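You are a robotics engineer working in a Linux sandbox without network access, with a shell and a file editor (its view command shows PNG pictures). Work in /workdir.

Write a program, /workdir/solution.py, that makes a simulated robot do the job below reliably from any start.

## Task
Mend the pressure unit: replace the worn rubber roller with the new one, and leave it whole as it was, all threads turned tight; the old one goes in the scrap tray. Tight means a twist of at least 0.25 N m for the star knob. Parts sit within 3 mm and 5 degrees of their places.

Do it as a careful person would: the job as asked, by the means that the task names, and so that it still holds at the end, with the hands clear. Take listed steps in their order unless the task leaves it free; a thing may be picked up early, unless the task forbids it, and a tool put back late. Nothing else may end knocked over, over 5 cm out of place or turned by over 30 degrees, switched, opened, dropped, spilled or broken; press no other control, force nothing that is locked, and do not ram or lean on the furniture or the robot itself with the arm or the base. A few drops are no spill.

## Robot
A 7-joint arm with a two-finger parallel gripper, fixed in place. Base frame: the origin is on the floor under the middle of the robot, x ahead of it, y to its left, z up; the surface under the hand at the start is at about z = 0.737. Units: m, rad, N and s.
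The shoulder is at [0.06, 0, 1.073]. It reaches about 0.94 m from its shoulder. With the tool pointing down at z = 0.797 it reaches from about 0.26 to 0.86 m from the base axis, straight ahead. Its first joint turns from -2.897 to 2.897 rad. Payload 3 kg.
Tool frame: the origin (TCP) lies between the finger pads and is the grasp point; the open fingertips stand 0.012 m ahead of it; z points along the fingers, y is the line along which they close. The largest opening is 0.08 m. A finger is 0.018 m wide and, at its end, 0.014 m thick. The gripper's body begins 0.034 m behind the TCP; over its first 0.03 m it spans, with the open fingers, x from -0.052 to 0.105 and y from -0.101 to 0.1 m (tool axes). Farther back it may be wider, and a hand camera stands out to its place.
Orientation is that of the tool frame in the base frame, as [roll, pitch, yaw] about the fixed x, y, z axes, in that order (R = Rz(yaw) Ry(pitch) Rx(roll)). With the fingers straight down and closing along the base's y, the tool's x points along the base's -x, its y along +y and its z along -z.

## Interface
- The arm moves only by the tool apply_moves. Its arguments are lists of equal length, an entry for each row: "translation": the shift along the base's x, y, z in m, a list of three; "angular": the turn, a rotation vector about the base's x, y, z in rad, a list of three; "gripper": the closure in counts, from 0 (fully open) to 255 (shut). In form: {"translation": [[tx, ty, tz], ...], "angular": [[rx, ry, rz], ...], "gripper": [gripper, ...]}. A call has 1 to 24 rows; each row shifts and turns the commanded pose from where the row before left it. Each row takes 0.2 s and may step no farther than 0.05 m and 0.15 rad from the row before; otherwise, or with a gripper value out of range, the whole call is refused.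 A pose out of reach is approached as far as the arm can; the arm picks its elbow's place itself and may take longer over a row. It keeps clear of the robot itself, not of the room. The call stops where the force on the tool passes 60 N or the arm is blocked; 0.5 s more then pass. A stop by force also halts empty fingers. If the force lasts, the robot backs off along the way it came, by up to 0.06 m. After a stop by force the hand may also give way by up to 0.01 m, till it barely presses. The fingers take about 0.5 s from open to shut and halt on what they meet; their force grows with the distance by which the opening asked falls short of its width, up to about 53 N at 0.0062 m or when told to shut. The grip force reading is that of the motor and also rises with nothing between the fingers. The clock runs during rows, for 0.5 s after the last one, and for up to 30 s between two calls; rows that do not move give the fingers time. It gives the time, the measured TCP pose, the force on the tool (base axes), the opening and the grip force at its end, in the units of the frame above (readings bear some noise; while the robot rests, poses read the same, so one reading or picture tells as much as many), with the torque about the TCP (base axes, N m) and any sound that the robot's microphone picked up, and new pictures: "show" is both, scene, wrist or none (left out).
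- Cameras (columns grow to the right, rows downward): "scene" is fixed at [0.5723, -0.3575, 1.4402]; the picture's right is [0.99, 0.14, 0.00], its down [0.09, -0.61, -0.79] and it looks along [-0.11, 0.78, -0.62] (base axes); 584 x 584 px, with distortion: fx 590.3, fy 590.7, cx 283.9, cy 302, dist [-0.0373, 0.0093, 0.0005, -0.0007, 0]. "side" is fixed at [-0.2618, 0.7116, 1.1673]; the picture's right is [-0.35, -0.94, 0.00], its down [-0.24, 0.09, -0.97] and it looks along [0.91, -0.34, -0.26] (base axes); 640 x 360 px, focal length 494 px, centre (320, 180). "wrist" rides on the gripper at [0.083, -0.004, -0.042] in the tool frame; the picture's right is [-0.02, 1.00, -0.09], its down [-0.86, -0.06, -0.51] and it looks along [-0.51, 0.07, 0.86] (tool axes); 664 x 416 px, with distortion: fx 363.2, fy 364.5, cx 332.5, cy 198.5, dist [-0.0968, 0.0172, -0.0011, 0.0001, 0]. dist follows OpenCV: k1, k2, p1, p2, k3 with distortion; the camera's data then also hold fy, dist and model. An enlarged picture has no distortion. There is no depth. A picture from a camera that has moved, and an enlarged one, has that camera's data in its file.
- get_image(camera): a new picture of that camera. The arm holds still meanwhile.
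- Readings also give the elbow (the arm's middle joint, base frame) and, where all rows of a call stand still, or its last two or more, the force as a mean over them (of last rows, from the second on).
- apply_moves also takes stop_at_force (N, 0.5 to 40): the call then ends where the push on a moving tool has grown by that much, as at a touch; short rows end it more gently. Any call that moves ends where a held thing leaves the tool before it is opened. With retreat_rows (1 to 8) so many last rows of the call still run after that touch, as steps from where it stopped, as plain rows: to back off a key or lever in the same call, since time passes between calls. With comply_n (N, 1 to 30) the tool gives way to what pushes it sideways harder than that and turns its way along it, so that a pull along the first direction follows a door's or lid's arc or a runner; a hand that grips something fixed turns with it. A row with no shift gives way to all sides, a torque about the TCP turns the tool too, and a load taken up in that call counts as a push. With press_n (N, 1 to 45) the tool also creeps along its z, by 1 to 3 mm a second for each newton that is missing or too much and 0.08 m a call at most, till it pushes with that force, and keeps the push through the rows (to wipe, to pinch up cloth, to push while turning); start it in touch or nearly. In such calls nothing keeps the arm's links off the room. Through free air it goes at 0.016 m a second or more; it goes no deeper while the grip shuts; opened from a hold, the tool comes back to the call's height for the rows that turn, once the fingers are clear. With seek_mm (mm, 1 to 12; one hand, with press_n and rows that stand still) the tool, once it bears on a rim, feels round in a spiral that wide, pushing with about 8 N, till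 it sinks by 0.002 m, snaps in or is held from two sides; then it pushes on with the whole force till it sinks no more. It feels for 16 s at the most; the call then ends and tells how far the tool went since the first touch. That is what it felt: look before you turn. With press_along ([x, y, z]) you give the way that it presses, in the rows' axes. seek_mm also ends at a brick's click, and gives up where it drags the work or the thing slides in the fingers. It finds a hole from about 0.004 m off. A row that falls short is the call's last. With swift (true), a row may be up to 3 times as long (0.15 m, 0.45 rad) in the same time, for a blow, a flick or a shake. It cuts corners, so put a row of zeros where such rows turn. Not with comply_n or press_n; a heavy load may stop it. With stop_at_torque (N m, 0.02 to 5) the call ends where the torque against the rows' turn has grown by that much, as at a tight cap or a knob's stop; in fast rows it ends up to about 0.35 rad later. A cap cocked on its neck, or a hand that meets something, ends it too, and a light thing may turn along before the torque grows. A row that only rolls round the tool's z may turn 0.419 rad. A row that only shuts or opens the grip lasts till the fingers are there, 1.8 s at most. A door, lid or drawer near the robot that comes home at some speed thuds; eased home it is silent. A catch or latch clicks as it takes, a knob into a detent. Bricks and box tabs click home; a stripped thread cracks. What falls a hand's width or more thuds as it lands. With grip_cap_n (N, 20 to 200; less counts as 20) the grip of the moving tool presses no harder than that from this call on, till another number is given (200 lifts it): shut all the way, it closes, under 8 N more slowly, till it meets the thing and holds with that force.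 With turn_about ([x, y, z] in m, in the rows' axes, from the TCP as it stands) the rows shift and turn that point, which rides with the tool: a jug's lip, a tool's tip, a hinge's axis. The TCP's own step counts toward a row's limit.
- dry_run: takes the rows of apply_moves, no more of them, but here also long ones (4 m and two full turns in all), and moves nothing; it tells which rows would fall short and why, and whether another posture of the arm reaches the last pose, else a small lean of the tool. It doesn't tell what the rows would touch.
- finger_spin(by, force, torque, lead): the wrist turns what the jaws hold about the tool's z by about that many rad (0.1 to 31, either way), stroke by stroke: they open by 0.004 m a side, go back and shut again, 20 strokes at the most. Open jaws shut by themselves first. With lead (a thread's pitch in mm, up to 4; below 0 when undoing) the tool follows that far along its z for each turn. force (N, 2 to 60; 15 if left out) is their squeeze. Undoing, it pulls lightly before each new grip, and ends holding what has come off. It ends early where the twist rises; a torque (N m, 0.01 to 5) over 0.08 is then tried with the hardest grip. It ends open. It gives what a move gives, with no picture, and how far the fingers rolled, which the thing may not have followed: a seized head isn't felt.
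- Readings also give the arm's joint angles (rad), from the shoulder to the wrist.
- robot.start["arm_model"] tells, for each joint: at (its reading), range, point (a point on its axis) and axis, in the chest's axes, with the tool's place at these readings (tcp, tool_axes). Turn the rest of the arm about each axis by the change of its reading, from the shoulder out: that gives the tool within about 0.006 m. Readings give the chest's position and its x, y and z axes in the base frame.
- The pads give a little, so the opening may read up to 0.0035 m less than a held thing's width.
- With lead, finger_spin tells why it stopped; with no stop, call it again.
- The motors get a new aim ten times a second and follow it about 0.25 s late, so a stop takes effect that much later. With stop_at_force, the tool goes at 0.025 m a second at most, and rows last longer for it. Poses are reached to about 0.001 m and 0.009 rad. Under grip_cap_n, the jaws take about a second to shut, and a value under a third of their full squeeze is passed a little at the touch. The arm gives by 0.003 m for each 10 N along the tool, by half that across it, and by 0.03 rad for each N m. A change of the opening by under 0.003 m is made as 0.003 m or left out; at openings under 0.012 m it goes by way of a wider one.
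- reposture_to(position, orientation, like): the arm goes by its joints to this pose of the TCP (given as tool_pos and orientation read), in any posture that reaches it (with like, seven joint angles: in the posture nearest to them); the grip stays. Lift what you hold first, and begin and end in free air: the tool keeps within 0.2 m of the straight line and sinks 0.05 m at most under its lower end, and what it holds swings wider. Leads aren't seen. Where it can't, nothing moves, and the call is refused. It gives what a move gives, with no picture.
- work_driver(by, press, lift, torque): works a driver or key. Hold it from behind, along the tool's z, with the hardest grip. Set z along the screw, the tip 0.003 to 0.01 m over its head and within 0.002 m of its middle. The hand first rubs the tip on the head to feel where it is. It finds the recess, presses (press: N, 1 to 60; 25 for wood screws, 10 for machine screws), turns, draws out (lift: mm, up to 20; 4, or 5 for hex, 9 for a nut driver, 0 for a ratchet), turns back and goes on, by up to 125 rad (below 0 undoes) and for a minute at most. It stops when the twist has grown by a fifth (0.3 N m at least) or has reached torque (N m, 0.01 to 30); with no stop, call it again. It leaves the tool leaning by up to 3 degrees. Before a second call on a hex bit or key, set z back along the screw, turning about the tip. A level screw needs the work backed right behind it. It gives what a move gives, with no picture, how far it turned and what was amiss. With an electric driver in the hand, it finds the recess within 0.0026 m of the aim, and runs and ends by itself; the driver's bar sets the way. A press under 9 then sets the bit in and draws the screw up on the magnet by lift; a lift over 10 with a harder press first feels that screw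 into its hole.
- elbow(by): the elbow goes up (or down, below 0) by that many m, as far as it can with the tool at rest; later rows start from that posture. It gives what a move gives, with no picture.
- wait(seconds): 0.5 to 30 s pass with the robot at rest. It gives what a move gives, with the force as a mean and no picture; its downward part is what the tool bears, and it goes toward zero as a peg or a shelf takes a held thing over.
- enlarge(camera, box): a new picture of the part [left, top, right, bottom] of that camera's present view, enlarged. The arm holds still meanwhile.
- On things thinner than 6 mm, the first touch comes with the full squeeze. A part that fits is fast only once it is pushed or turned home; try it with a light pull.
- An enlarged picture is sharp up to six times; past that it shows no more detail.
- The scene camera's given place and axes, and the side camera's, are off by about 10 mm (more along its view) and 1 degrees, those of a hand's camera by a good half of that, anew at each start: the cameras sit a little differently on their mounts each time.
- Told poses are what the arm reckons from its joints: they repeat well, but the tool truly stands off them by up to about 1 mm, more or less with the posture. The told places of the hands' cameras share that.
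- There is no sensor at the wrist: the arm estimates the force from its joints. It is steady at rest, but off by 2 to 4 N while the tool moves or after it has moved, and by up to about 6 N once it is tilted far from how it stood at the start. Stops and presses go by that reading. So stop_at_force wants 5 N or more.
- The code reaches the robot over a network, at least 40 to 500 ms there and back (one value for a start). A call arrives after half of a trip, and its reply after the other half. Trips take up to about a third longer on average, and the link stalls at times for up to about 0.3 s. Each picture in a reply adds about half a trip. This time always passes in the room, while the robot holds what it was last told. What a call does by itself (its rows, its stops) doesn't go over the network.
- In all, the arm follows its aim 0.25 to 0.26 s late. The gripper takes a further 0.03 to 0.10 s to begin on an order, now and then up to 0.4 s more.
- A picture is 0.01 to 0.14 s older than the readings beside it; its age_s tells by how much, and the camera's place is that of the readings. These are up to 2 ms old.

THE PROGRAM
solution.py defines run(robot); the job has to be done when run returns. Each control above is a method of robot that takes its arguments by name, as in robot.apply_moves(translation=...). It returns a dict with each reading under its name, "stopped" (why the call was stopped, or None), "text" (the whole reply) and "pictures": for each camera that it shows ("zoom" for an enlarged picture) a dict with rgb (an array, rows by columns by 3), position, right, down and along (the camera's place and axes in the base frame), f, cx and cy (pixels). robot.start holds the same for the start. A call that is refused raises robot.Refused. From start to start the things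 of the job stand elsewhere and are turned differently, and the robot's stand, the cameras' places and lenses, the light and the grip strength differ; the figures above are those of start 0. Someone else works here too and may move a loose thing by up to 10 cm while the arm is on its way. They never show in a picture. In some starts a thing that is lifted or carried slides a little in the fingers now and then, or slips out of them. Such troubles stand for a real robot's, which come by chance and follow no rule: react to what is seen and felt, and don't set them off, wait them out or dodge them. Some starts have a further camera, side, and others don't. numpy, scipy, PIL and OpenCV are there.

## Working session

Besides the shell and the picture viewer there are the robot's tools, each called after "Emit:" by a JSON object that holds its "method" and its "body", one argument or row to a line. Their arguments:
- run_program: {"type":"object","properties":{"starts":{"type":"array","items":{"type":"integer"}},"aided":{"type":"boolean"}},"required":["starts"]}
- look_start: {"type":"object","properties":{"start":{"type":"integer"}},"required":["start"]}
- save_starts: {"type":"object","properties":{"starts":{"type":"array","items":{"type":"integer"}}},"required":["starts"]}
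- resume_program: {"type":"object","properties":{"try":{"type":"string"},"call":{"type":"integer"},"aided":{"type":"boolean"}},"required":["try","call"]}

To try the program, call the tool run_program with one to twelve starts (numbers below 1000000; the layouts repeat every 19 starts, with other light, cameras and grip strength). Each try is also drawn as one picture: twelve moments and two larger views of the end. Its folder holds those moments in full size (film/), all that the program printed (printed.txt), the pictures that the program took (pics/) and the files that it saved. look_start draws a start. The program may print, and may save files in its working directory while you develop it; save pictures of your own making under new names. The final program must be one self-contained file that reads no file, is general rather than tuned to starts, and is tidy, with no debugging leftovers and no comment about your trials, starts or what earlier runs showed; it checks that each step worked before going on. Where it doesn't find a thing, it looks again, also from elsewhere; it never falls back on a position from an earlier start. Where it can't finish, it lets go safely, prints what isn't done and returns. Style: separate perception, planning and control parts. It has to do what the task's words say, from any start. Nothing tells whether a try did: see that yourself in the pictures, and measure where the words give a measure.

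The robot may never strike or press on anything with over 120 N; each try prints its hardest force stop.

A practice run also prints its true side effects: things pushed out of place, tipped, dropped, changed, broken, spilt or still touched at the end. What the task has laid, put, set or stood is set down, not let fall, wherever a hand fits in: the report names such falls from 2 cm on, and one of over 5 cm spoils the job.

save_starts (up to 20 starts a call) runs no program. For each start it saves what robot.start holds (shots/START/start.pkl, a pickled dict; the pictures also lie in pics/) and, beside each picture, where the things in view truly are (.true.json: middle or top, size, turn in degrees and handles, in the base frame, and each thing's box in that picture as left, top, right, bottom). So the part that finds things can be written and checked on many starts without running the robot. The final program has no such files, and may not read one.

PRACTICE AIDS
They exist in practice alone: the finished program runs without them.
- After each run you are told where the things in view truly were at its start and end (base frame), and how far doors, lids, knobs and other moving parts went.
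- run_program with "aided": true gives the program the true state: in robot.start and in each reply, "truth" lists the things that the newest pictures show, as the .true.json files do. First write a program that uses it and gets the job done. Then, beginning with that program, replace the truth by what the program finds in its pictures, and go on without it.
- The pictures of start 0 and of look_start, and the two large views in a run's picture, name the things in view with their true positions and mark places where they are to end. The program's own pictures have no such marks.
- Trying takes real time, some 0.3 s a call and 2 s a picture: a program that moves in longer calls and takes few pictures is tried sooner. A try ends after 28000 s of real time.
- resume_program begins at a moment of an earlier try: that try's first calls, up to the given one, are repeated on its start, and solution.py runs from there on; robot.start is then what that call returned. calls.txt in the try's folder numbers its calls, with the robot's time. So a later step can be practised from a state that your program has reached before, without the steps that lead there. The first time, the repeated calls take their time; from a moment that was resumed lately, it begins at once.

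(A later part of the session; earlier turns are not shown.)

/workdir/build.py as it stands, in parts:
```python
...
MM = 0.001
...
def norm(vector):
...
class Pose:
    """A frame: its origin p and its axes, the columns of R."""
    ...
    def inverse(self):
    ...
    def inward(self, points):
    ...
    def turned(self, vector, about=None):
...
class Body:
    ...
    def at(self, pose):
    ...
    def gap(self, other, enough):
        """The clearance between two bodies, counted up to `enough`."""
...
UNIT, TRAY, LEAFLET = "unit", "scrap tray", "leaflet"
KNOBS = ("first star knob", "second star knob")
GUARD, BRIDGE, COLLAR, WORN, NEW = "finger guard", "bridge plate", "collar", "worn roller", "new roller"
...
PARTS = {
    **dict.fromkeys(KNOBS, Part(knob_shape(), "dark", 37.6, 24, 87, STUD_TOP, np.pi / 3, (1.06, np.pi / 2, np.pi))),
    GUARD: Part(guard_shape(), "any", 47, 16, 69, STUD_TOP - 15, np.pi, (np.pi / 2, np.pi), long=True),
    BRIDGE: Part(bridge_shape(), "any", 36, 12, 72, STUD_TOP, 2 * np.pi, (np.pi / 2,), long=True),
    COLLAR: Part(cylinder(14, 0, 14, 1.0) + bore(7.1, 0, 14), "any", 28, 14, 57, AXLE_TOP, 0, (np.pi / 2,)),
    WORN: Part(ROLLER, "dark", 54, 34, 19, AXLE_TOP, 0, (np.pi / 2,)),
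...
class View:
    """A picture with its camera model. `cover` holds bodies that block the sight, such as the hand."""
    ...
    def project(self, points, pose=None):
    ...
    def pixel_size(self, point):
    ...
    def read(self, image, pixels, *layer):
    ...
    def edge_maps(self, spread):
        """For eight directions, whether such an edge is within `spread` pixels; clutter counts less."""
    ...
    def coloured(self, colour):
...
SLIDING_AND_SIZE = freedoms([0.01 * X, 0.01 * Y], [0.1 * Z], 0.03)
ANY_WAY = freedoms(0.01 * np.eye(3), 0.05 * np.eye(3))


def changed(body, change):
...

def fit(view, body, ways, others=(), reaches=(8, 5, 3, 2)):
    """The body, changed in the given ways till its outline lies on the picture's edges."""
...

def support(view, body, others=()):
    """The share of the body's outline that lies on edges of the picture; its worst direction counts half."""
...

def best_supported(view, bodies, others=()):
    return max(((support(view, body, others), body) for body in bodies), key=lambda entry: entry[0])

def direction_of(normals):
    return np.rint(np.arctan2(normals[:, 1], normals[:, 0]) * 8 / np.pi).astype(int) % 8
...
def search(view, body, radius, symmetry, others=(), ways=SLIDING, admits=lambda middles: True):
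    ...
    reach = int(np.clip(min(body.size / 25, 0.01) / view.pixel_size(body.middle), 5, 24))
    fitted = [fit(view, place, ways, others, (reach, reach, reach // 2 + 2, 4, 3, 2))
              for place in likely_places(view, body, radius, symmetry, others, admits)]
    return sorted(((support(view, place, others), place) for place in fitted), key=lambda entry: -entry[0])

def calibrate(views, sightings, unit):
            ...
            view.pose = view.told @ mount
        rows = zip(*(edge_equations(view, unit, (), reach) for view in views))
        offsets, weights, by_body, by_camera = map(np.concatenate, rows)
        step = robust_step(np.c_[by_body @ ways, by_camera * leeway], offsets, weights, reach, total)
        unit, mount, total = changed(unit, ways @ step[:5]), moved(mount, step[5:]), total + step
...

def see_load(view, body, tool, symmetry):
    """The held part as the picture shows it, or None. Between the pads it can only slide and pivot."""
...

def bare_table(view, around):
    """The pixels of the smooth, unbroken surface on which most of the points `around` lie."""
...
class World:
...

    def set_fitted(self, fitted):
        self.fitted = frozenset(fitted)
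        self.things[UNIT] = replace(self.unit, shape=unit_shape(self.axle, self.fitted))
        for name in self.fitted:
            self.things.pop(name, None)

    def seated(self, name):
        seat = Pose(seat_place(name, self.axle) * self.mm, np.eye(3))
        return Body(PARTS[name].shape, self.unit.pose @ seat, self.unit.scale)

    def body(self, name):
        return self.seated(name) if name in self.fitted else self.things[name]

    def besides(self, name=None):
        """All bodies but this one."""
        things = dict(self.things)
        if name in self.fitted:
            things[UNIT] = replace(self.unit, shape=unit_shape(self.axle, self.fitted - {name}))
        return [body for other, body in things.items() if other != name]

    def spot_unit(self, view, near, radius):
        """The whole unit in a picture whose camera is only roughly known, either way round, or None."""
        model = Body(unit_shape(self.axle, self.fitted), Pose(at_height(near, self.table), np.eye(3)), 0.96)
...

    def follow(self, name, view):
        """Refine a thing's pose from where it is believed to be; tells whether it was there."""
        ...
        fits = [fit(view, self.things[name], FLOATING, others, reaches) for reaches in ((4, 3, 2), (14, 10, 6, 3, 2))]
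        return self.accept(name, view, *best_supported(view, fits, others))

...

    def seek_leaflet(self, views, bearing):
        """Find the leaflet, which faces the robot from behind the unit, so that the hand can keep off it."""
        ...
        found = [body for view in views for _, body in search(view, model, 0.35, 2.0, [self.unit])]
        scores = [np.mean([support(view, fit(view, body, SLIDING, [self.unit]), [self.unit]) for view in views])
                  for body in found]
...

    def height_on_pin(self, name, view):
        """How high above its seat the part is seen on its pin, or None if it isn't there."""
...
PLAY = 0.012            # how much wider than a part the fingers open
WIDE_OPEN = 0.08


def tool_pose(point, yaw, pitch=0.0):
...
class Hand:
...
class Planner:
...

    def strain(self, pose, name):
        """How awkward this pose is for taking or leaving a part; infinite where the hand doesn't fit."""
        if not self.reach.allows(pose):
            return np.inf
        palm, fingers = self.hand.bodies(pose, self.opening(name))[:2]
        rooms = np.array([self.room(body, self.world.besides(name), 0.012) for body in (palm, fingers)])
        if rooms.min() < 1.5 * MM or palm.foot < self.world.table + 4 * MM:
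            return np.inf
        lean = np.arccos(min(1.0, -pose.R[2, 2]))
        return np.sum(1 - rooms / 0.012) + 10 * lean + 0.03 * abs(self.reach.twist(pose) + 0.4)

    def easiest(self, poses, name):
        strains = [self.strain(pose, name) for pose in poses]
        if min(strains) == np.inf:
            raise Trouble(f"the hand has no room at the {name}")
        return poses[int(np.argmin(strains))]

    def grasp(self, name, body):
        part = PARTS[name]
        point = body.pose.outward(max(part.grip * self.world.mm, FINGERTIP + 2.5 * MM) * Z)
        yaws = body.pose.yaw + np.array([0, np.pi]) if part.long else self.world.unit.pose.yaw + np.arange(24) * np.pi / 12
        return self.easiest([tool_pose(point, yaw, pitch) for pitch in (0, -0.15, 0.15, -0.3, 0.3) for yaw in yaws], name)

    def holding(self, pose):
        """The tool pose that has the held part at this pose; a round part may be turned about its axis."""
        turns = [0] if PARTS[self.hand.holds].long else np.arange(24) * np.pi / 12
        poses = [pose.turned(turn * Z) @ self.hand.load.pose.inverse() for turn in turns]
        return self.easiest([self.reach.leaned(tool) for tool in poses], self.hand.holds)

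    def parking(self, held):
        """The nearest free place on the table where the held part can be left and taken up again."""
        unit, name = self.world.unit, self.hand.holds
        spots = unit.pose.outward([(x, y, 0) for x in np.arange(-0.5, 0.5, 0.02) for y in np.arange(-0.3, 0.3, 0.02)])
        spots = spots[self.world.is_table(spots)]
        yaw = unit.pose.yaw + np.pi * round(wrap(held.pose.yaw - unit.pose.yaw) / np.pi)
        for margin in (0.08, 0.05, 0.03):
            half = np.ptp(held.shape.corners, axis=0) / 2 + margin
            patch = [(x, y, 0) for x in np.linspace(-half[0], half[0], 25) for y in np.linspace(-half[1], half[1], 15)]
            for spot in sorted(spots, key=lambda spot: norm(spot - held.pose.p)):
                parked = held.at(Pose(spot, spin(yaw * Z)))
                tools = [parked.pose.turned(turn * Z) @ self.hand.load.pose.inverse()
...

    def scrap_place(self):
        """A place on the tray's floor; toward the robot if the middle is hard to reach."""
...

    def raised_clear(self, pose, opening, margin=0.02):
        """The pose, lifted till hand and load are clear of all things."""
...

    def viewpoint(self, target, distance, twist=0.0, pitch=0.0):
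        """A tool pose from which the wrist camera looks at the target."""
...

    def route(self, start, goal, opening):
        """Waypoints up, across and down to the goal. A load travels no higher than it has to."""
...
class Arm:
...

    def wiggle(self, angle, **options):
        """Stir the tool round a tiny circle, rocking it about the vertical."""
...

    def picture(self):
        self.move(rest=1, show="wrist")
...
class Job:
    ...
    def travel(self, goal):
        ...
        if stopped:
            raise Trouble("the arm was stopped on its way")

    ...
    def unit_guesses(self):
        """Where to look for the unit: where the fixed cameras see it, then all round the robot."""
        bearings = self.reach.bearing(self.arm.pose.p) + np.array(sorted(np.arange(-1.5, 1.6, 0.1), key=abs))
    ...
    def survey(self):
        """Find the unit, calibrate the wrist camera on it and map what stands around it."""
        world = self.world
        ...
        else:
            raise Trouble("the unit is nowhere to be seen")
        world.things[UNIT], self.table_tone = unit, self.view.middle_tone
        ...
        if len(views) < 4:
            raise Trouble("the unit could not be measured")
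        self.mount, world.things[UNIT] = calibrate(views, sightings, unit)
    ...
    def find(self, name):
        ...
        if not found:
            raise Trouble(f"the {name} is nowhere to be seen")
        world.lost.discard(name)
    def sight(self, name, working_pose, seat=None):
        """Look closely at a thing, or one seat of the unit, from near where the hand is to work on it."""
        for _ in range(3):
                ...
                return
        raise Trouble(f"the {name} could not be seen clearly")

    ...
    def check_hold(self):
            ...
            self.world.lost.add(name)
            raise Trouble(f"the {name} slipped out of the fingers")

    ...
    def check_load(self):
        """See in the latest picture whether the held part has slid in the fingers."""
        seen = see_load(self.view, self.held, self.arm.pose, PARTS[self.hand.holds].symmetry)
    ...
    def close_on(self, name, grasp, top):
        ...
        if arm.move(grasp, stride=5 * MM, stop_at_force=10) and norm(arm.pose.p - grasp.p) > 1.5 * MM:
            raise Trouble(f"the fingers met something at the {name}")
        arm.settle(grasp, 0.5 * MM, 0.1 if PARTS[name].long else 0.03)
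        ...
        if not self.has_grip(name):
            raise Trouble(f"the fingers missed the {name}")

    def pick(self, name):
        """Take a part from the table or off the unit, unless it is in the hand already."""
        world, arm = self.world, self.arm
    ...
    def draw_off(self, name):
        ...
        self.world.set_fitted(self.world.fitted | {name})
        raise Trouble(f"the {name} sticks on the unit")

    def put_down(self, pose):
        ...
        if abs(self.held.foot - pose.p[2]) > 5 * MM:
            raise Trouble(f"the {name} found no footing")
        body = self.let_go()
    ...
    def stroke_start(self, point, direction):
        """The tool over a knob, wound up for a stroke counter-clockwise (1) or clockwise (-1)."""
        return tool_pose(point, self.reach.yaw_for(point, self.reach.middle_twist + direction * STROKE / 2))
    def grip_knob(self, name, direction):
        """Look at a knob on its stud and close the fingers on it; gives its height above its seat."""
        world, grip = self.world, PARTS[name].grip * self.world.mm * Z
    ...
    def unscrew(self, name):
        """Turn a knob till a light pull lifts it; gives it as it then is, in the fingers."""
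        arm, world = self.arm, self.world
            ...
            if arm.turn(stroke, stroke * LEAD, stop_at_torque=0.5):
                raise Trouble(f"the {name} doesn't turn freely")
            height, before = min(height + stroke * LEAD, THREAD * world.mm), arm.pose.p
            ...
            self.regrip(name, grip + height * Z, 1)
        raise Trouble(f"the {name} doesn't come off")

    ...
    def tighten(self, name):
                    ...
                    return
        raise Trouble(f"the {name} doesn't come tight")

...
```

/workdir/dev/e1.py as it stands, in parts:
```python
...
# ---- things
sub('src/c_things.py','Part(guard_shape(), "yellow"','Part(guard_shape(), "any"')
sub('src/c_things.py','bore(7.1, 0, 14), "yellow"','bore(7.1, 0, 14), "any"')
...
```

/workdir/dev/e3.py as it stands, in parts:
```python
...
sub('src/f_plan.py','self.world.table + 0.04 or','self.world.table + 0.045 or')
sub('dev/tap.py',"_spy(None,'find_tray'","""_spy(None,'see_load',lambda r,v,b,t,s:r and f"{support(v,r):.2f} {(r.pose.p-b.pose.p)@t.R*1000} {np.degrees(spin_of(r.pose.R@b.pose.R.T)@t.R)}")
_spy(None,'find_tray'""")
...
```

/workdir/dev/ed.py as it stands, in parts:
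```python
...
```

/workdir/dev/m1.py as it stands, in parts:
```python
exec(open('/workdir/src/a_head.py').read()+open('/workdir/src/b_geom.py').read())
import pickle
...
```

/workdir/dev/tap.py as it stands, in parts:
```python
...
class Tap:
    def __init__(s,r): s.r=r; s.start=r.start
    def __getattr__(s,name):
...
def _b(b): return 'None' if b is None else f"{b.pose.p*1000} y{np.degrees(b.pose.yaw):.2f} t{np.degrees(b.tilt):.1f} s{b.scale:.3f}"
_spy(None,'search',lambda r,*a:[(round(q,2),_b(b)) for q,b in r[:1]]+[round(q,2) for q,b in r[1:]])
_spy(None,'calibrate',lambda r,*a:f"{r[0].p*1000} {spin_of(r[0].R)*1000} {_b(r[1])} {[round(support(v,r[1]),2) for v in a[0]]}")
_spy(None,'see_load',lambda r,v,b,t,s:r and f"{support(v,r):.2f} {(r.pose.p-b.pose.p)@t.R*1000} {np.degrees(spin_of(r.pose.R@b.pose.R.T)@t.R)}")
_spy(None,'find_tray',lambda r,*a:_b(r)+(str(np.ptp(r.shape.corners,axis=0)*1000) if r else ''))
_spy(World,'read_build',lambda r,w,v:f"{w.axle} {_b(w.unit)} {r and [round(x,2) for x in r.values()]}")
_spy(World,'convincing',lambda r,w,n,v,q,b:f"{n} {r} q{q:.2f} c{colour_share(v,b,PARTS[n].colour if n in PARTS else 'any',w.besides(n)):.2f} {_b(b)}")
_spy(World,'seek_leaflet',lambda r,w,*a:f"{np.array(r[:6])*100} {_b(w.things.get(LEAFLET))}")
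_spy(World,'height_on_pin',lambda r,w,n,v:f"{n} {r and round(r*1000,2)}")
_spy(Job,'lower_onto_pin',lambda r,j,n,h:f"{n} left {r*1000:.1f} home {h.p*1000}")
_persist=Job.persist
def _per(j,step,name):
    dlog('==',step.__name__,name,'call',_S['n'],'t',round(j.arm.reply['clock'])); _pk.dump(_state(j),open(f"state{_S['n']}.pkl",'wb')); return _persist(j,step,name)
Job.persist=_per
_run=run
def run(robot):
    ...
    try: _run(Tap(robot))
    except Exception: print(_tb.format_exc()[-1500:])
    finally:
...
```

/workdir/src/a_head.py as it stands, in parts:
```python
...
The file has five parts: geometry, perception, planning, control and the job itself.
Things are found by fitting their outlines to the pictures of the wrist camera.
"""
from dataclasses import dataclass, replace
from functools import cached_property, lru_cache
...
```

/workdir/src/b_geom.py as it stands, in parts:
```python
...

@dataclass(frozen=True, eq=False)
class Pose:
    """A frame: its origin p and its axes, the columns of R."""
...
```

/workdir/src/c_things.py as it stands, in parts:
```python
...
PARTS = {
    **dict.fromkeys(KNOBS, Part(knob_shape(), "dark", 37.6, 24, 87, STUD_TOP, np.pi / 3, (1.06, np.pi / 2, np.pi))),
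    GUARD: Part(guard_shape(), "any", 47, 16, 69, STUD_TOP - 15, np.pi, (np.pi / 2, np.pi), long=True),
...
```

```bash
cd /workdir/dev && cat > t10.py <<'E'
from d import *
def job(run,k,i):
    v=load(run,k); w=v.world
    for j in (7,6,0):
        s=load(run,j); s.pose=s.told@Pose(*v.st['mount']); w.note_bare(s)
    v.neutral=s.middle_tone
    h=Hand(v.tool.inverse()@v.pose); h.holds,h.load=v.holds,v.load
    return v,w,h,Planner(w,h,Reach(start(i)))
if __name__=='__main__':
  for i in (2,9,12):
    v,w,h,p=job(f'013_start{i}',18,i); r=p.reach
    b=w.body(WORN); h.take(WORN,b,p.grasp(WORN,b)); w.set_fitted(w.fitted-{WORN})
    s=p.scrap_place(); print(i,r.shoulder,norm((s.p-r.shoulder)[:2]),w.things[TRAY].pose.inward(s.p),r.span,r.hand_length,r.hand_offset)
    for t in np.arange(0,12,2)*np.pi/12:
        tool=r.leaned(s.turned(t*Z)@h.load.pose.inverse()); palm,f=h.bodies(tool,p.opening(WORN))[:2]
        print('  ',round(r.spare(tool),3),r.allows(tool),round(np.arccos(-tool.R[2,2]),2),[(n[:4],round(x.gap(o,.012)*1000,1)) for x in (palm,f) for n,o in w.things.items() if x.gap(o,.012)<.012])
E
python t10.py
```

```text
2 [0.06 0.   1.07] 0.8116940800229828 [-0.02  0.03  0.  ] 0.7074305939973491 0.20696508 0.08806767994561682
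   0.003 True 0.14 [('scra', -6.2)]
   0.003 True 0.14 [('scra', -6.2)]
   0.003 True 0.14 [('scra', -6.1)]
   0.003 True 0.14 [('scra', -6.0)]
   0.003 False 0.14 [('scra', -6.2)]
   0.003 False 0.14 [('scra', -6.1)]
9 [ 0.06 -0.    1.07] 0.8186892227842553 [-0.01  0.02  0.  ] 0.7073459578485106 0.20704573999999998 0.08788450855328483
   0.001 True 0.16 [('scra', -2.7)]
   0.001 True 0.16 [('scra', -6.5)]
   0.001 True 0.16 [('scra', -4.2)]
   0.001 True 0.16 [('scra', -6.5)]
   0.001 True 0.16 [('scra', -2.9)]
   0.001 False 0.16 [('scra', -6.4)]
12 [0.06 0.   1.07] 0.7938457129360251 [-0.02 -0.01  0.  ] 0.707358209371072 0.20696315 0.08799216639870676
   0.003 True 0.04 [('scra', -3.8)]
   0.003 True 0.04 [('scra', -2.9)]
   0.003 True 0.04 [('scra', -6.7)]
   0.003 True 0.04 [('scra', -3.6)]
   0.003 True 0.04 [('scra', -6.3)]
   0.003 True 0.04 [('scra', -6.3)]
```

```bash
cd /workdir && ls runs/013_start12/film; python -c "
from PIL import Image
im=Image.open('runs/013_start12/film.png'); print(im.size)
w,h=im.size; im.crop((0,int(h*0.55),w,h)).save('view/a.png')"; sed -n '186,189p' runs/013_start12/calls.txt | cut -c1-400; sed -n '/== refit finger/,/== refit first/p' runs/013_start1/log.txt | dev/lg.sh 140 | tail -42
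```

```text
00_0s.png
01_40s.png
02_61s.png
03_87s.png
04_108s.png
05_131s.png
06_169s.png
07_199s.png
08_238s.png
09_278s.png
10_329s.png
11_366s.png
(1280, 1000)
186 359.0 s apply_moves
187 362.2 s apply_moves
188 363.9 s apply_moves
189 364.7 s apply_moves
 * see_load 0.91 [-0.1 -0.1 1.7] [0 -0.1 -0.3]
 * convincing unit True q0.75 c1.00 [105.8 606.2 737.3] y2.30 t0.0 s0.955
 #274 t519 n5 d[3.3 -69.4 -16.7] g255 -> p[105.6 606.9 841.6] y2.1 F[-1.5 -0.1 1.3] T-0.06 w44.6 q-1.30 
 #275 t520 n1 d[0 0 -5] g255 -> p[106 606.5 836.4] y2.1 F[-2.6 0 1.5] T-0.04 w44.6 q-1.30 
 #276 t521 n1 d[0.1 -0.2 0] a[0.2 0 0.1] g255 -> p[105.7 606.3 837.2] y2.1 F[-2.7 0.5 0.4] T-0.02 w44.6 q-1.30 
 #277 t522 n1 d[0.3 -0.1 -0.4] a[0 -0.2 0.1] g255 -> p[105.6 606.3 836.7] y2.1 F[-2.6 0.5 0.3] T0.05 w44.6 q-1.30 
 #278 t522 n1 d[0.3 -0.1 -0.1] a[0 -0.2 0.1] g255 -> p[105.9 606 835.9] y2.1 F[-1.8 0.7 0.1] T-0.02 w44.6 q-1.29 
 #279 t523 n1 d[0.1 0.1 0.3] a[0 0.2 0.1] g255 -> p[106.3 606.1 836.5] y2.1 F[-1.9 0.5 -0.1] T-0.04 w44.6 q-1.29 
 #280 t524 n1 d[-0.1 0 0] a[0 0.2 0.1] g255 -> p[106.6 605.9 836] y2.5 F[-1.8 -0.6 -0.7] T-0.21 w44.6 q-1.31 
 #281 t525 n1 d[-0.3 0.2 0.3] a[0 -0.2 -0.1] g255 -> p[106.6 605.8 836.8] y2.5 F[-2 -0.4 -0.1] T-0.16 w44.6 q-1.31 
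 #282 t527 n6 d[0 0 -22.6] g255 sforce 10 -> p[105.9 605.8 823.2] y2.4 F[0 -0.6 1.3] T-0.14 w44.6 q-1.29 STOP 6 the force on the tool change
 #283 t530 n13 g255 press_n 10 -> p[106.1 606.2 823.1] y2.1 F[-0.6 -2.7 8.1] T-0.03 w44.6 q-1.29 
 #284 t532 n3 d[0 0 -8.9] g255 sforce 10 -> p[106.2 606.2 823.1] y2.1 F[-0.3 0 3.1] T0.14 w44.6 q-1.29 STOP 3 the force on the tool changed 
 * lower_onto_pin finger guard left 4.9 home [106.1 606.2 818.2]
 #285 t533 n4 d[0 0 16.8] g255 sforce 10 -> p[106 605.7 839.8] y2.2 F[-0.8 0 -0.5] T-0.07 w44.6 q-1.30 
Trying again the finger guard didnt go home.
 #286 t535 n6 d[-0.2 -0.5 29.9] a[0 0 0.1] g255 sforce 20 -> p[106.1 605.4 870.1] y2.2 F[-1.8 -0.2 -0.9] T0.11 w44.6 q-1.33 
 #287 t536 n4 d[-2.7 70.4 -11.6] a[-0.1 -0.2 0.1] g255 -> p[102.8 676.3 857.6] y2.6 F[0.1 -0.1 0.6] T-0.03 w44.6 q-1.34 
 #288 t537 n1 g255  -> p[103.1 675.8 857.8] y2.6 F[0.3 0 0.5] T-0.04 w44.6 q-1.34 
 v32 [finger gua [-0.1 -0.2 11.8] t0]
 * see_load 0.90 [0 0 6.3] [0 0.1 0]
 * convincing unit True q0.73 c1.00 [106.2 606.3 737.3] y2.30 t0.0 s0.955
 #289 t539 n5 d[3.2 -69.8 -10.5] a[0 0.1 0] g255 -> p[105.8 605.8 848.1] y2.6 F[-0.8 0 0.5] T-0.01 w44.6 q-1.31 
 #290 t540 n1 d[0 0 -5] g255 -> p[106.3 605.9 842.6] y2.5 F[-0.6 0.8 1.6] T0.02 w44.6 q-1.30 
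 #291 t541 n1 d[0.2 0.2 0.1] a[0 0.2 -0.1] g255 -> p[107.1 606.7 842.3] y2.5 F[-0.5 0.5 1.5] T-0.08 w44.6 q-1.31 
 #292 t542 n1 d[-0.3 -0.3 0.3] a[0 0.1 -0.1] g255 -> p[106.6 605.9 842.8] y2.5 F[-1.2 0.7 0.7] T0.05 w44.6 q-1.31 
 #293 t543 n1 d[0 0.2 0] a[-0.2 0 -0.1] g255 -> p[106.4 606.1 842.9] y2.1 F[-0.8 0.7 0.9] T0.06 w44.6 q-1.31 
 #294 t544 n1 d[0.1 0.1 -0.1] a[0.1 -0.1 0.1] g255 -> p[106.7 606.4 843.2] y2.1 F[-0.8 0.6 0.7] T0.09 w44.6 q-1.31 
 #295 t544 n1 d[-0.1 -0.1 -0.3] a[0.1 -0.1 0.1] g255 -> p[106.7 606.4 842.8] y2.1 F[-0.8 0.4 0.9] T0.1 w44.6 q-1.31 
 #296 t545 n1 d[-0.1 -0.1 0] a[0.1 -0.1 0.1] g255 -> p[106.6 606.2 842.4] y2.6 F[-0.2 1.3 0.9] T0.07 w44.6 q-1.31 
 #297 t547 n6 d[0 0 -22] g255 sforce 10 -> p[106.4 605.7 824.5] y2.5 F[-0.9 -1.6 4.5] T0.03 w44.6 q-1.28 STOP 6 the force on the tool change
 * lower_onto_pin finger guard left 0.1 home [106.6 606.3 824.4]
 #298 t549 n2 g74 -> p[106.3 605.7 824.6] y2.5 F[-0.9 -0.6 4] T-0.01 w56.6 q-1.29 
 #299 t550 n2 d[0 0 40] g74 -> p[106.5 605.7 864.3] y2.5 F[-1.7 -0.2 0.7] T0.05 w56.6 q-1.32 
 #300 t551 n3 d[40.1 1.8 39.8] a[0 0.1 0] g74 -> p[145.8 608.4 904.3] y2.6 F[-1.7 0.1 1.8] T-0.07 w56.6 q-1.43 
 #301 t552 n1 g74  -> p[146.8 607.6 904.3] y2.5 F[-1.8 0.7 2] T-0.07 w56.6 q-1.43 
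 v33 
 * convincing unit True q0.74 c1.00 [105.9 605.4 737.1] y2.33 t0.0 s0.955
 * convincing finger guard True q0.76 c1.00 [105.9 605.4 803.1] y2.34 t0.0 s0.955
 * height_on_pin finger guard -0.27
finger guard height -0.00026924276840101236
== refit first star knob call 301 t 552
```

View /workdir/view/a.png

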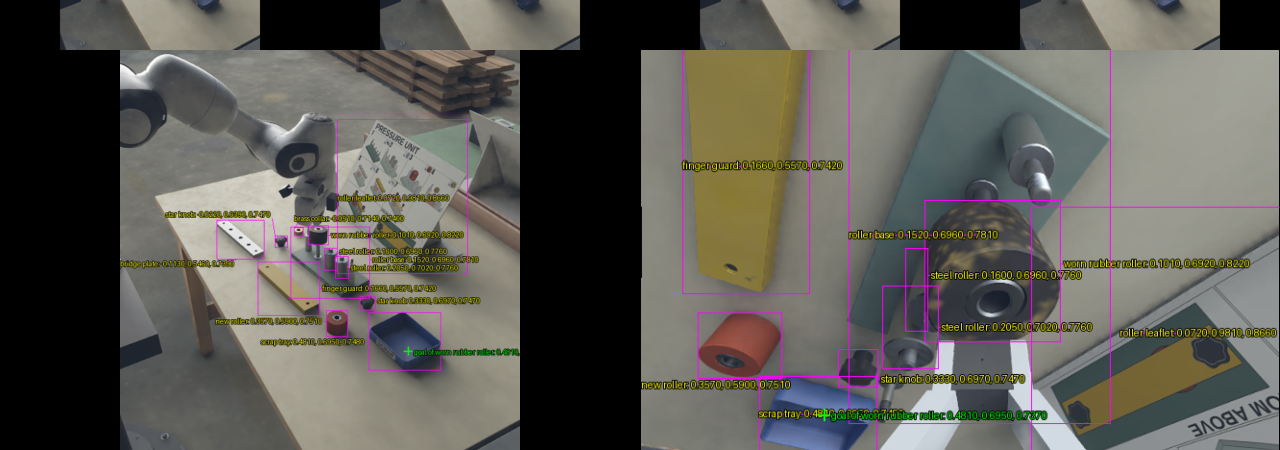

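```bash
cd /workdir/dev && cat > t11.py <<'E'
from d import *
ims=[]
for s,k in((4,9),(5,36),(12,9),(1,36),(5,19),(4,19),(5,22),(5,28),(5,25)):
    v=load(f'013_start{s}',k); b=see_load(v,v.held,v.tool,PARTS[v.holds].symmetry)
    im=draw(v,[b],1)[-215:,110:550].copy(); cv2.putText(im,f'{s} v{k} {support(v,b):.2f}',(3,12),0,0.45,(0,255,255),1); ims.append(im)
grid(ims,3)
E
python t11.py
```

```text
(no output)
```

View /workdir/view/a.png

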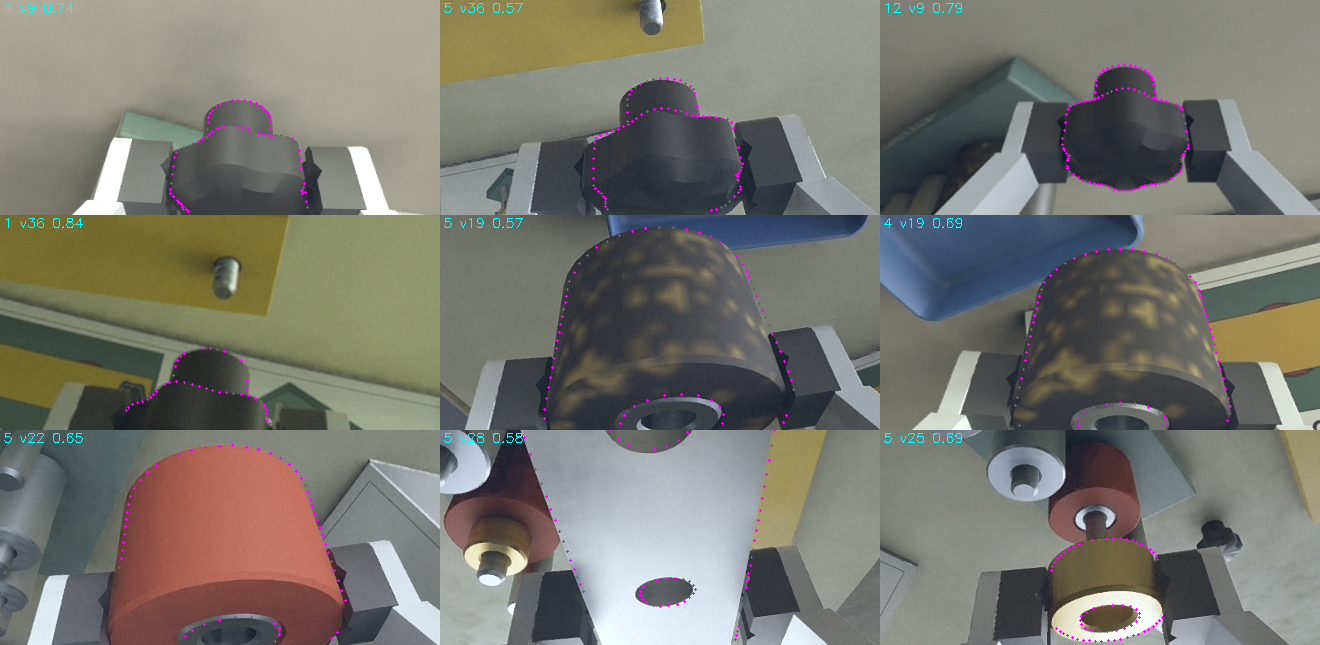

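```bash
cd /workdir && head -32 runs/013_start5/log.txt | dev/lg.sh 150; cd dev; cat > t12.py <<'E'
from d import *
import d
def loads(run,M,s):
    out=[]
    for k in range(9,45):
        try: v=load(run,k)
        except IndexError: break
        if v.held and v.holds not in KNOBS:
            v.pose=v.told@M; R=v.tool.R; h=replace(v.held,scale=s)
            b=fit(v,h,freedoms([3*MM*R[:,0]*(v.holds!=GUARD),3*MM*R[:,1],3*MM*R[:,2]],[0.05*R[:,1]]),(),(16,12,8,5,3,2)); out.append((b.pose.p-h.pose.p)@R[:,1]*1000)
    return np.median(out).round(2),np.std(out).round(2)
for i in (5,4,1,2,3,6,9,12):
    run=f'013_start{i}'; last=load(run,7); u=last.world.unit; V=[load(run,k) for k in range(6)]
    T=[t for t in truth(i) if t['name']=='finger guard'][0]
    for sel in ([0,1,2,3,4,5],[0,1,2,4,5]):
        S=[]; VV=[V[k] for k in sel]
        for v in VV:
            v.pose=v.told@Pose(*last.st['mount']); b=u.at(v.told@v.pose.inverse()@u.pose); v.pose=v.told; S.append(fit(v,b,ANY_WAY))
        m,b=calibrate(VV,S,u)
        for v in V: v.pose=v.told@m
        print(i,len(sel),(m.p*1000).round(1),((b.pose.p-T['centre'])[:2]*1000).round(1),round(b.scale,3),np.array([support(v,b) for v in V]),np.array([norm(fit(v,b,FLOATING).pose.p-b.pose.p)*1000 for v in V]).round(1),loads(run,m,b.scale))
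E
python t12.py
```

```text
 * search [(0.75, [190.1 609.7 740] y2.54 t0.0 s0.943), 0.29, 0.28, 0.25, 0.17]
 #1 t19 n12 d[178.7 16.2 51.7] a[0 0.2 77.6] g0 -> p[181.4 470.1 1104.8] y-102.1 F[-1.5 1.5 -0.1] T-0.06 w79.9 q-0.12 
 #2 t20 n1 g0  -> p[181.1 470.1 1104.9] y-102.3 F[-1.5 1.4 0.4] T-0.07 w79.9 q-0.11 
 v0 
 * search [(0.77, [180.7 600.9 740] y3.39 t0.0 s0.945), 0.29, 0.29, 0.21, 0.21]
 #3 t36 n14 d[-94.4 112.6 -160.9] a[12.2 -16.3 -72.7] g0 -> p[87.2 583.2 944.1] y-175.8 F[0.4 1.4 -0.6] T-0.17 w79.9 q1.94 
 #4 t37 n1 g0  -> p[87.3 583.2 944.4] y-175.8 F[0.3 1.7 -0.9] T-0.17 w79.9 q1.94 
 v1 
 * search [(0.39, [178.3 608 734] y2.99 t1.1 s0.945), 0.31, 0.18]
 #5 t41 n11 d[101.1 -4.8 26.6] a[-19.6 23.4 72] g0 -> p[187.6 577.6 970.7] y-101.4 F[-2.4 2.9 0] T-0.18 w79.9 q0.21 
 #6 t42 n1 g0  -> p[187.6 577.7 970.8] y-101.7 F[-2.4 2.7 0] T-0.09 w79.9 q0.22 
 v2 
 * search [(0.83, [179.7 605.3 738.9] y3.15 t0.6 s0.945), 0.31, 0.09]
 #7 t45 n9 d[-18.8 -93.7 -42.6] a[33.7 -6.8 0] g0 -> p[168.1 484 929] y-101.5 F[0.5 0.5 0.7] T0.17 w79.9 q0.08 
 #8 t46 n1 g0  -> p[168.4 484.3 928.5] y-101.5 F[0.9 0.2 0.8] T0.13 w79.9 q0.08 
 v3 
 * search [(0.89, [176.9 601.6 733.8] y3.01 t0.5 s0.945), 0.27, 0.16]
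 #9 t50 n12 d[107 101.9 15.9] a[-12 -0.7 85.5] g0 -> p[274.9 587.3 944.1] y-15.1 F[0 1 0.1] T-0.12 w79.9 q-1.57 
 #10 t51 n1 g0  -> p[275.4 586.9 943.9] y-15.4 F[-0.5 0.6 0.9] T-0.14 w79.9 q-1.57 
 v4 
 * search [(0.81, [187.4 615.4 735.4] y2.90 t0.3 s0.945), 0.41, 0.12]
 #11 t54 n12 d[-70.9 91.8 8.8] a[0.1 -7.6 80] g0 -> p[206.1 677.6 952.8] y64.8 F[1.3 3.9 0.1] T-0.2 w79.9 q-2.61 
 #12 t55 n1 g0  -> p[205.4 677.7 952.8] y64.6 F[0.5 3.2 -0.3] T-0.14 w79.9 q-2.60 
 v5 
 * search [(0.86, [176 625.4 736.1] y2.71 t0.9 s0.945), 0.37]
 * calibrate [0.6 0.5 6.7] [-9.4 15.6 -2.7] [175.9 614.1 730.4] y3.68 t0.0 s0.960 [0.76, 0.8, 0.34, 0.73, 0.85]
 * read_build -52 [175.9 614.1 730.4] y3.68 t0.0 s0.960 [3.47, 3.11, 3.03, 2.9, 2.93, 2.94]
 #13 t62 n21 d[-186.1 -308.7 111.2] a[4.2 -17.9 -143.1] g0 -> p[19.4 368.3 1064] y-79.6 F[0.8 3.2 0.9] T-0.17 w79.9 q-0.38 
 #14 t63 n1 g0  -> p[19.3 368.5 1064.1] y-79.3 F[0.8 3 1.4] T-0.23 w79.9 q-0.39 
 v6 
 #15 t66 n11 d[322 29.3 0] a[0 0 -42.6] g0 -> p[342.4 398.1 1064.6] y-121.8 F[0.6 1.8 -1.2] T-0.08 w79.9 q-0.12 
 #16 t67 n1 g0  -> p[342.1 397.7 1064.1] y-121.9 F[0.4 2 -0.2] T-0.04 w79.9 q-0.12 
5 6 [1.  0.3 6.5] [-0.1  0. ] 0.961 [0.75 0.5  0.8  0.33 0.74 0.8 ] [0.2 1.5 0.3 1.9 0.3 0.2] (np.float64(-0.51), np.float64(0.18))
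5 5 [ 1.8 -0.1  6.1] [0.2 0.1] 0.963 [0.75 0.52 0.76 0.33 0.73 0.8 ] [0.2 0.3 0.4 2.6 0.2 0.2] (np.float64(-0.29), np.float64(0.25))
4 6 [-1.9  1.4  1.8] [ 0.8 -0.1] 0.935 [0.79 0.79 0.81 0.86 0.88 0.82] [0.1 0.2 0.7 0.1 0.4 0.4] (np.float64(-0.47), np.float64(0.16))
4 5 [-1.8  1.6  1.3] [ 0.9 -0.1] 0.935 [0.79 0.71 0.81 0.85 0.81 0.81] [0.  0.5 0.6 0.4 0.4 0.3] (np.float64(-0.38), np.float64(0.16))
1 6 [ 5.7 -1.4  4.2] [ 0.2 -0.4] 0.955 [0.64 0.96 0.69 0.8  0.75 0.71] [0.1 0.2 0.8 0.1 0.6 0.1] (np.float64(0.02), np.float64(0.16))
1 5 [ 5.7 -1.5  4.1] [ 0.3 -0.4] 0.956 [0.63 0.96 0.68 0.8  0.77 0.72] [0.1 0.2 0.7 0.2 0.6 0.1] (np.float64(0.01), np.float64(0.15))
2 6 [ 0.6 -7.5 -6.5] [-0.4  0.3] 0.953 [0.73 0.88 0.79 0.8  0.71 0.84] [0.3 0.1 0.7 0.2 0.2 0.6] (np.float64(-0.37), np.float64(0.22))
2 5 [ 0.9 -7.6 -6.7] [-0.4  0.3] 0.954 [0.72 0.88 0.79 0.8  0.69 0.82] [0.3 0.3 0.7 0.6 0.1 0.5] (np.float64(-0.11), np.float64(0.19))
3 6 [ 4.5 -0.9  2.8] [ 0.2 -0.1] 0.991 [0.82 0.87 0.84 0.84 0.82 0.81] [0.1 1.3 0.6 0.  0.1 0.2] (np.float64(0.19), np.float64(0.17))
3 5 [ 4.5 -0.9  3.1] [ 0.2 -0.1] 0.99 [0.81 0.87 0.84 0.84 0.83 0.81] [0.1 1.2 0.7 0.1 0.3 0.1] (np.float64(0.25), np.float64(0.18))
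6 6 [-3.9 -9.7  1.3] [0.3 0.4] 0.948 [0.66 0.94 0.71 0.83 0.79 0.83] [0.  0.3 0.7 0.1 0.5 0.5] (np.float64(-0.36), np.float64(0.2))
6 5 [-3.5 -9.5  0.6] [0.5 0.4] 0.948 [0.66 0.54 0.71 0.79 0.79 0.82] [0.1 0.8 0.6 0.6 0.4 0.6] (np.float64(-0.14), np.float64(0.23))
9 6 [-4.8 -1.3 -6.5] [-0.3  0.4] 0.984 [0.68 0.82 0.66 0.77 0.71 0.78] [0.8 0.2 0.6 0.1 0.4 0.6] (np.float64(0.08), np.float64(0.18))
9 5 [-4.7 -1.2 -7.2] [-0.2  0.4] 0.986 [0.68 0.81 0.66 0.76 0.71 0.76] [0.8 0.4 0.3 0.5 0.5 0.3] (np.float64(0.0), np.float64(0.13))
12 6 [ 1.1  1.3 -3. ] [0.8 0.3] 0.95 [0.76 0.69 0.73 0.87 0.82 0.81] [0.2 1.1 0.6 0.3 0.4 0.3] (np.float64(0.3), np.float64(0.15))
12 5 [ 0.2  1.6 -3.5] [0.4 0.3] 0.954 [0.75 0.93 0.73 0.74 0.81 0.77] [0.3 0.3 0.5 0.8 0.5 0.3] (np.float64(-0.17), np.float64(0.1))
```

```bash
cd /workdir/dev && cat > e4.py <<'E'
from ed import *
import re
V,W,P,A,J=('src/'+n+'.py' for n in('d_view','e_world','f_plan','g_arm','h_job'))
# ---- view
between(V,'def fit(view','def support','''def joint_equations(views, body, others, reach):
    return map(np.concatenate, zip(*(edge_equations(view, body, others, reach) for view in views)))


def fit(views, body, ways, others=(), reaches=(8, 5, 3, 2)):
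    """The body, changed in the given ways till its outline lies on the edges in the pictures."""
    total = np.zeros(ways.shape[1])
    for reach in reaches:
        offsets, weights, by_body, _ = joint_equations(views, body, others, reach)
        step = robust_step(by_body @ ways, offsets, weights, reach, total)
        body, total = changed(body, ways @ step), total + step
    return body


''')
sub(V,'fitted = [fit(view, place','fitted = [fit([view], place')
sub(V,'ANY_WAY = freedoms(0.01 * np.eye(3), 0.05 * np.eye(3))','''ANY_WAY = freedoms(0.01 * np.eye(3), 0.05 * np.eye(3))
TUMBLING = freedoms(0.02 * np.eye(3), 0.4 * np.eye(3))''')
open('/workdir/'+V,'a').write('''def triangulate(view, second, body, others):
    """A body found in one view, placed along the line of sight by a second one; gives (support, body)."""
    maps, sight = second.edge_maps(3), normalised(body.middle - view.pose.p)

    def match(trial):
        _, pixels, normals = second.outline(trial, others)
        return second.read(maps, pixels, direction_of(normals)).sum()

    body = max((body.at(body.pose.shifted(step * sight)) for step in np.arange(-0.048, 0.05, 0.004)), key=match)
    body = fit([view, second], body, TUMBLING, others, (16, 12, 8, 5, 3, 2) if body.size > 0.1 else (6, 5, 4, 3, 2, 2))
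    return min(support(view, body, others), support(second, body, others)), body


''')
# ---- world
sub(W,'''        rows = zip(*(edge_equations(view, unit, (), reach) for view in views))
        offsets, weights, by_body, by_camera = map(np.concatenate, rows)
''','''        offsets, weights, by_body, by_camera = joint_equations(views, unit, (), reach)
''')
between(W,'def see_load','def bare_table','''def see_load(view, name, body, tool):
    """The held part as the picture shows it, or None. Between the pads it mostly sinks, but may also pivot."""
    ahead, across, down = tool.R.T
    axis = body.pose.R[:, 2]
    yaws, twist = (np.arange(3) * PARTS[name].symmetry / 3, 0.3) if name in KNOBS else ([0], 0.01)
    for play, pitches, enough in ((0.3 * MM, [0], 0.55), (4 * MM, [0, -0.15, 0.15, -0.3, 0.3], 0.65)):
        ways = freedoms([play * ahead, 2 * MM * across, 4 * MM * down], [0.03 * across, twist * axis])
        starts = [body.at(body.pose.turned(yaw * axis).turned(pitch * across, tool.p).shifted(sunk * down))
                  for sunk, pitch, yaw in product((0, 4 * MM, -4 * MM, 8 * MM), pitches, yaws)]
        quality, seen = best_supported(view, [fit([view], start, ways, (), (16, 12, 8, 5, 3, 2)) for start in starts])
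        if quality > enough:
            return seen
    return None


''')
between(W,'    def follow(','    def seek_leaflet','''    def in_tray(self, name):
        if name not in self.things:
            return False
        tray = self.things[TRAY]
        limits = at_height(tray.shape.corners.max(0), TRAY_RIM * MM + 5 * MM)
        return bool(np.all(np.abs(tray.pose.inward(self.things[name].middle)) < limits))

    def convincing(self, name, view, quality, body, enough=SURE):
        colour = PARTS[name].colour if name in PARTS else "any"
        return quality > enough and colour_share(view, body, colour, self.besides(name)) > 0.4

    def follow(self, name, view):
        """Refine a thing's pose from where it is believed to be; tells whether it was there."""
        before, others = self.things[name], self.besides(name)
        if name == TRAY:
            return colour_share(view, before, "blue", others) > 0.8
        fits = [fit([view], before, FLOATING, others, reaches) for reaches in ((4, 3, 2), (14, 10, 6, 3, 2))]
        quality, found = best_supported(view, fits, others)
        there = self.convincing(name, view, quality, found, 0.42 if norm(found.middle - before.middle) < 3 * MM else self.SURE)
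        if there:
            self.things[name] = found.resting_on(before.foot)
        return there

    def candidates(self, name, view, model, radius, symmetry, ways, admits):
        """Places where the picture may show this thing, lying like the model; as (support, body), the best first."""
        colour, others = PARTS[name].colour if name in PARTS else "any", self.besides(name)
        blur = np.ones((int(min(np.ptp(model.shape.corners[:, 1]), 0.06) / view.pixel_size(model.middle)) | 1,) * 2)
        mask = cv2.dilate(view.busy, blur) & cv2.morphologyEx(view.coloured(colour), cv2.MORPH_CLOSE, blur)
        found = search(view, model, radius, symmetry, others, ways,
                       lambda middles: (view.read(mask, view.project(middles)) > 0) & admits(middles))
        return [entry for entry in found if visible_share(view, entry[1], others) > (0.4 if model.size > 0.05 else 0.6)]

    def seek(self, name, view, near, radius):
        """Search the picture for a thing that stands within `radius` of a place; tells whether it was found."""
        if name == TRAY:
            found = find_tray(view, self.table)
        else:
            before = self.things.get(name, self.unit)
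            shape, symmetry = (before.shape, np.pi) if name == UNIT else (PARTS[name].shape, PARTS[name].symmetry)
            model = Body(shape, Pose(at_height(near, before.foot), spin(before.pose.yaw * Z)), self.unit.scale)
            found = next((body.resting_on(before.foot)
                          for quality, body in self.candidates(name, view, model, radius, symmetry, FLOATING, self.near_table)
                          if self.convincing(name, view, quality, body) and abs(body.foot - before.foot) < 4 * MM), None)
        if found:
            self.things[name] = found
        return found is not None

    def fallen_candidates(self, name, view, near, radius):
        """Batches of places for a part that has fallen: on its pin, on the table or on other things, any side up."""
        part, others = PARTS[name], self.besides(name)

        def borne(middles):
            return np.min([other.distance(middles) for other in others], axis=0) < 0.015 + model.size / 2

        yield self.on_pin(name, view, TUMBLING)
        for tip, height in product((0, *part.tips), (0, 0.04, 0.085)):
            model = Body(part.shape, Pose(near, self.unit.pose.R @ spin(tip * X)), self.unit.scale).resting_on(self.table + height)
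            symmetry = part.symmetry if tip % np.pi == 0 else 2 * np.pi
            yield self.candidates(name, view, model, radius, symmetry, TUMBLING, borne if height else self.near_table)

    def seek_fallen(self, name, views, near, radius):
        """Search the latest picture for a part that lies anyhow, and confirm it in another; tells whether it was found."""
        *earlier, view = views
        best, found = self.SURE - 0.05, None
        for batch in self.fallen_candidates(name, view, near, radius):
            for (_, guess), second in product([entry for entry in batch[:2] if entry[0] > best - 0.15], earlier):
                quality, body = triangulate(view, second, guess, self.besides(name))
                if body.foot > self.table - 5 * MM and self.convincing(name, view, quality, body, best):
                    best, found = quality, body
            if best > 0.75:
                break
        if found:
            standing = found.tilt * found.size < 4 * MM and found.foot < self.table + 2.5 * MM
            upright = found.at(Pose(at_height(found.middle, self.table), spin(found.pose.yaw * Z)))
            self.things[name] = upright if standing else found
        return found is not None

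''')
sub(W,'fit(view, body, SLIDING, [self.unit])','fit([view], body, SLIDING, [self.unit])')
between(W,'    def height_on_pin',None,'''    def on_pin(self, name, view, ways):
        """Fits of a part at all heights on its pin, as (support, body), the best first."""
        part, seated, others = PARTS[name], self.seated(name), self.besides(name)
        heights = np.arange(0, part.entry - part.seat + 1, 4) * self.mm
        yaws = np.arange(3) * part.symmetry / 3 if name in KNOBS else [0]
        return ranked(view, [fit([view], seated.at(seated.pose.shifted(height * Z).turned(yaw * Z)), ways, others, (5, 3, 2))
                             for height, yaw in product(heights, yaws)], others)

    def height_on_pin(self, name, view):
        """How high above its seat the part is seen on its pin, or None if it isn't there."""
        ways = freedoms([0.2 * MM * X, 0.2 * MM * Y, 3 * MM * Z], [(0.002 if PARTS[name].long else 0.3) * Z])
        quality, found = self.on_pin(name, view, ways)[0]
        return found.foot - self.seated(name).foot if self.convincing(name, view, quality, found, 0.45) else None


''')
between(V,'def best_supported','def direction_of','''def ranked(view, bodies, others=()):
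    """The bodies as (support, body), the best first."""
    return sorted(((support(view, body, others), body) for body in bodies), key=lambda entry: -entry[0])


''')
sub(V,'''    return sorted(((support(view, place, others), place) for place in fitted), key=lambda entry: -entry[0])''','''    return ranked(view, fitted, others)''')
sub(W,'best_supported(view, [fit([view], start, ways, (), (16, 12, 8, 5, 3, 2)) for start in starts])','ranked(view, [fit([view], start, ways, (), (16, 12, 8, 5, 3, 2)) for start in starts])[0]')
sub(W,'best_supported(view, fits, others)','ranked(view, fits, others)[0]')
sub('src/c_things.py','(1.06, np.pi / 2, np.pi)','(1.15, np.pi / 2, np.pi)')
# ---- plan
between(P,'    def strain(','    def parking(','''    def strain(self, pose, name):
        """How awkward this pose is for taking or leaving a part; infinite where the hand doesn't fit."""
        lean = np.arccos(min(1.0, -pose.R[2, 2]))
        if lean > 0.8 or not self.reach.allows(pose):
            return np.inf
        palm, fingers = self.hand.bodies(pose, self.opening(name))[:2]
        rooms = np.array([self.room(body, self.world.besides(name), 0.012) for body in (palm, fingers)])
        if rooms.min() < 1.5 * MM or palm.foot < self.world.table + 4 * MM:
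            return np.inf
        return np.sum(1 - rooms / 0.012) + 0.03 * (1 + 10 * lean) * abs(self.reach.twist(pose) + 0.4)

    def easiest(self, name, options):
        """The pose with the least sum of penalty and strain, out of (penalty, pose) pairs."""
        least, best = np.inf, None
        for penalty, pose in sorted(options, key=lambda option: option[0]):
            cost = penalty + self.strain(pose, name) if penalty < least else np.inf
            if cost < least:
                least, best = cost, pose
        if best is None:
            raise Trouble(f"the hand has no room at the {name}")
        return best

    def grasp(self, name, body):
        """The easiest grasp on a part: along its axis if the hand fits, else as near to that as may be."""
        part, frame, yaws = PARTS[name], body.pose, (0, np.pi)
        if not part.long:
            axis, lying = frame.R[:, 2], np.sin(body.tilt) > 0.5
            side = normalised(np.cross(axis, Z if lying else self.world.unit.pose.R[:, 0]))
            frame, yaws = Pose(frame.p, np.c_[np.cross(side, axis), side, axis]), ALL_ROUND
        options = []
        for yaw, pitch in product(yaws, np.arange(-20, 20) * np.pi / 20):
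            pose = frame @ tool_pose(part.grip * self.world.mm * Z, yaw, pitch)
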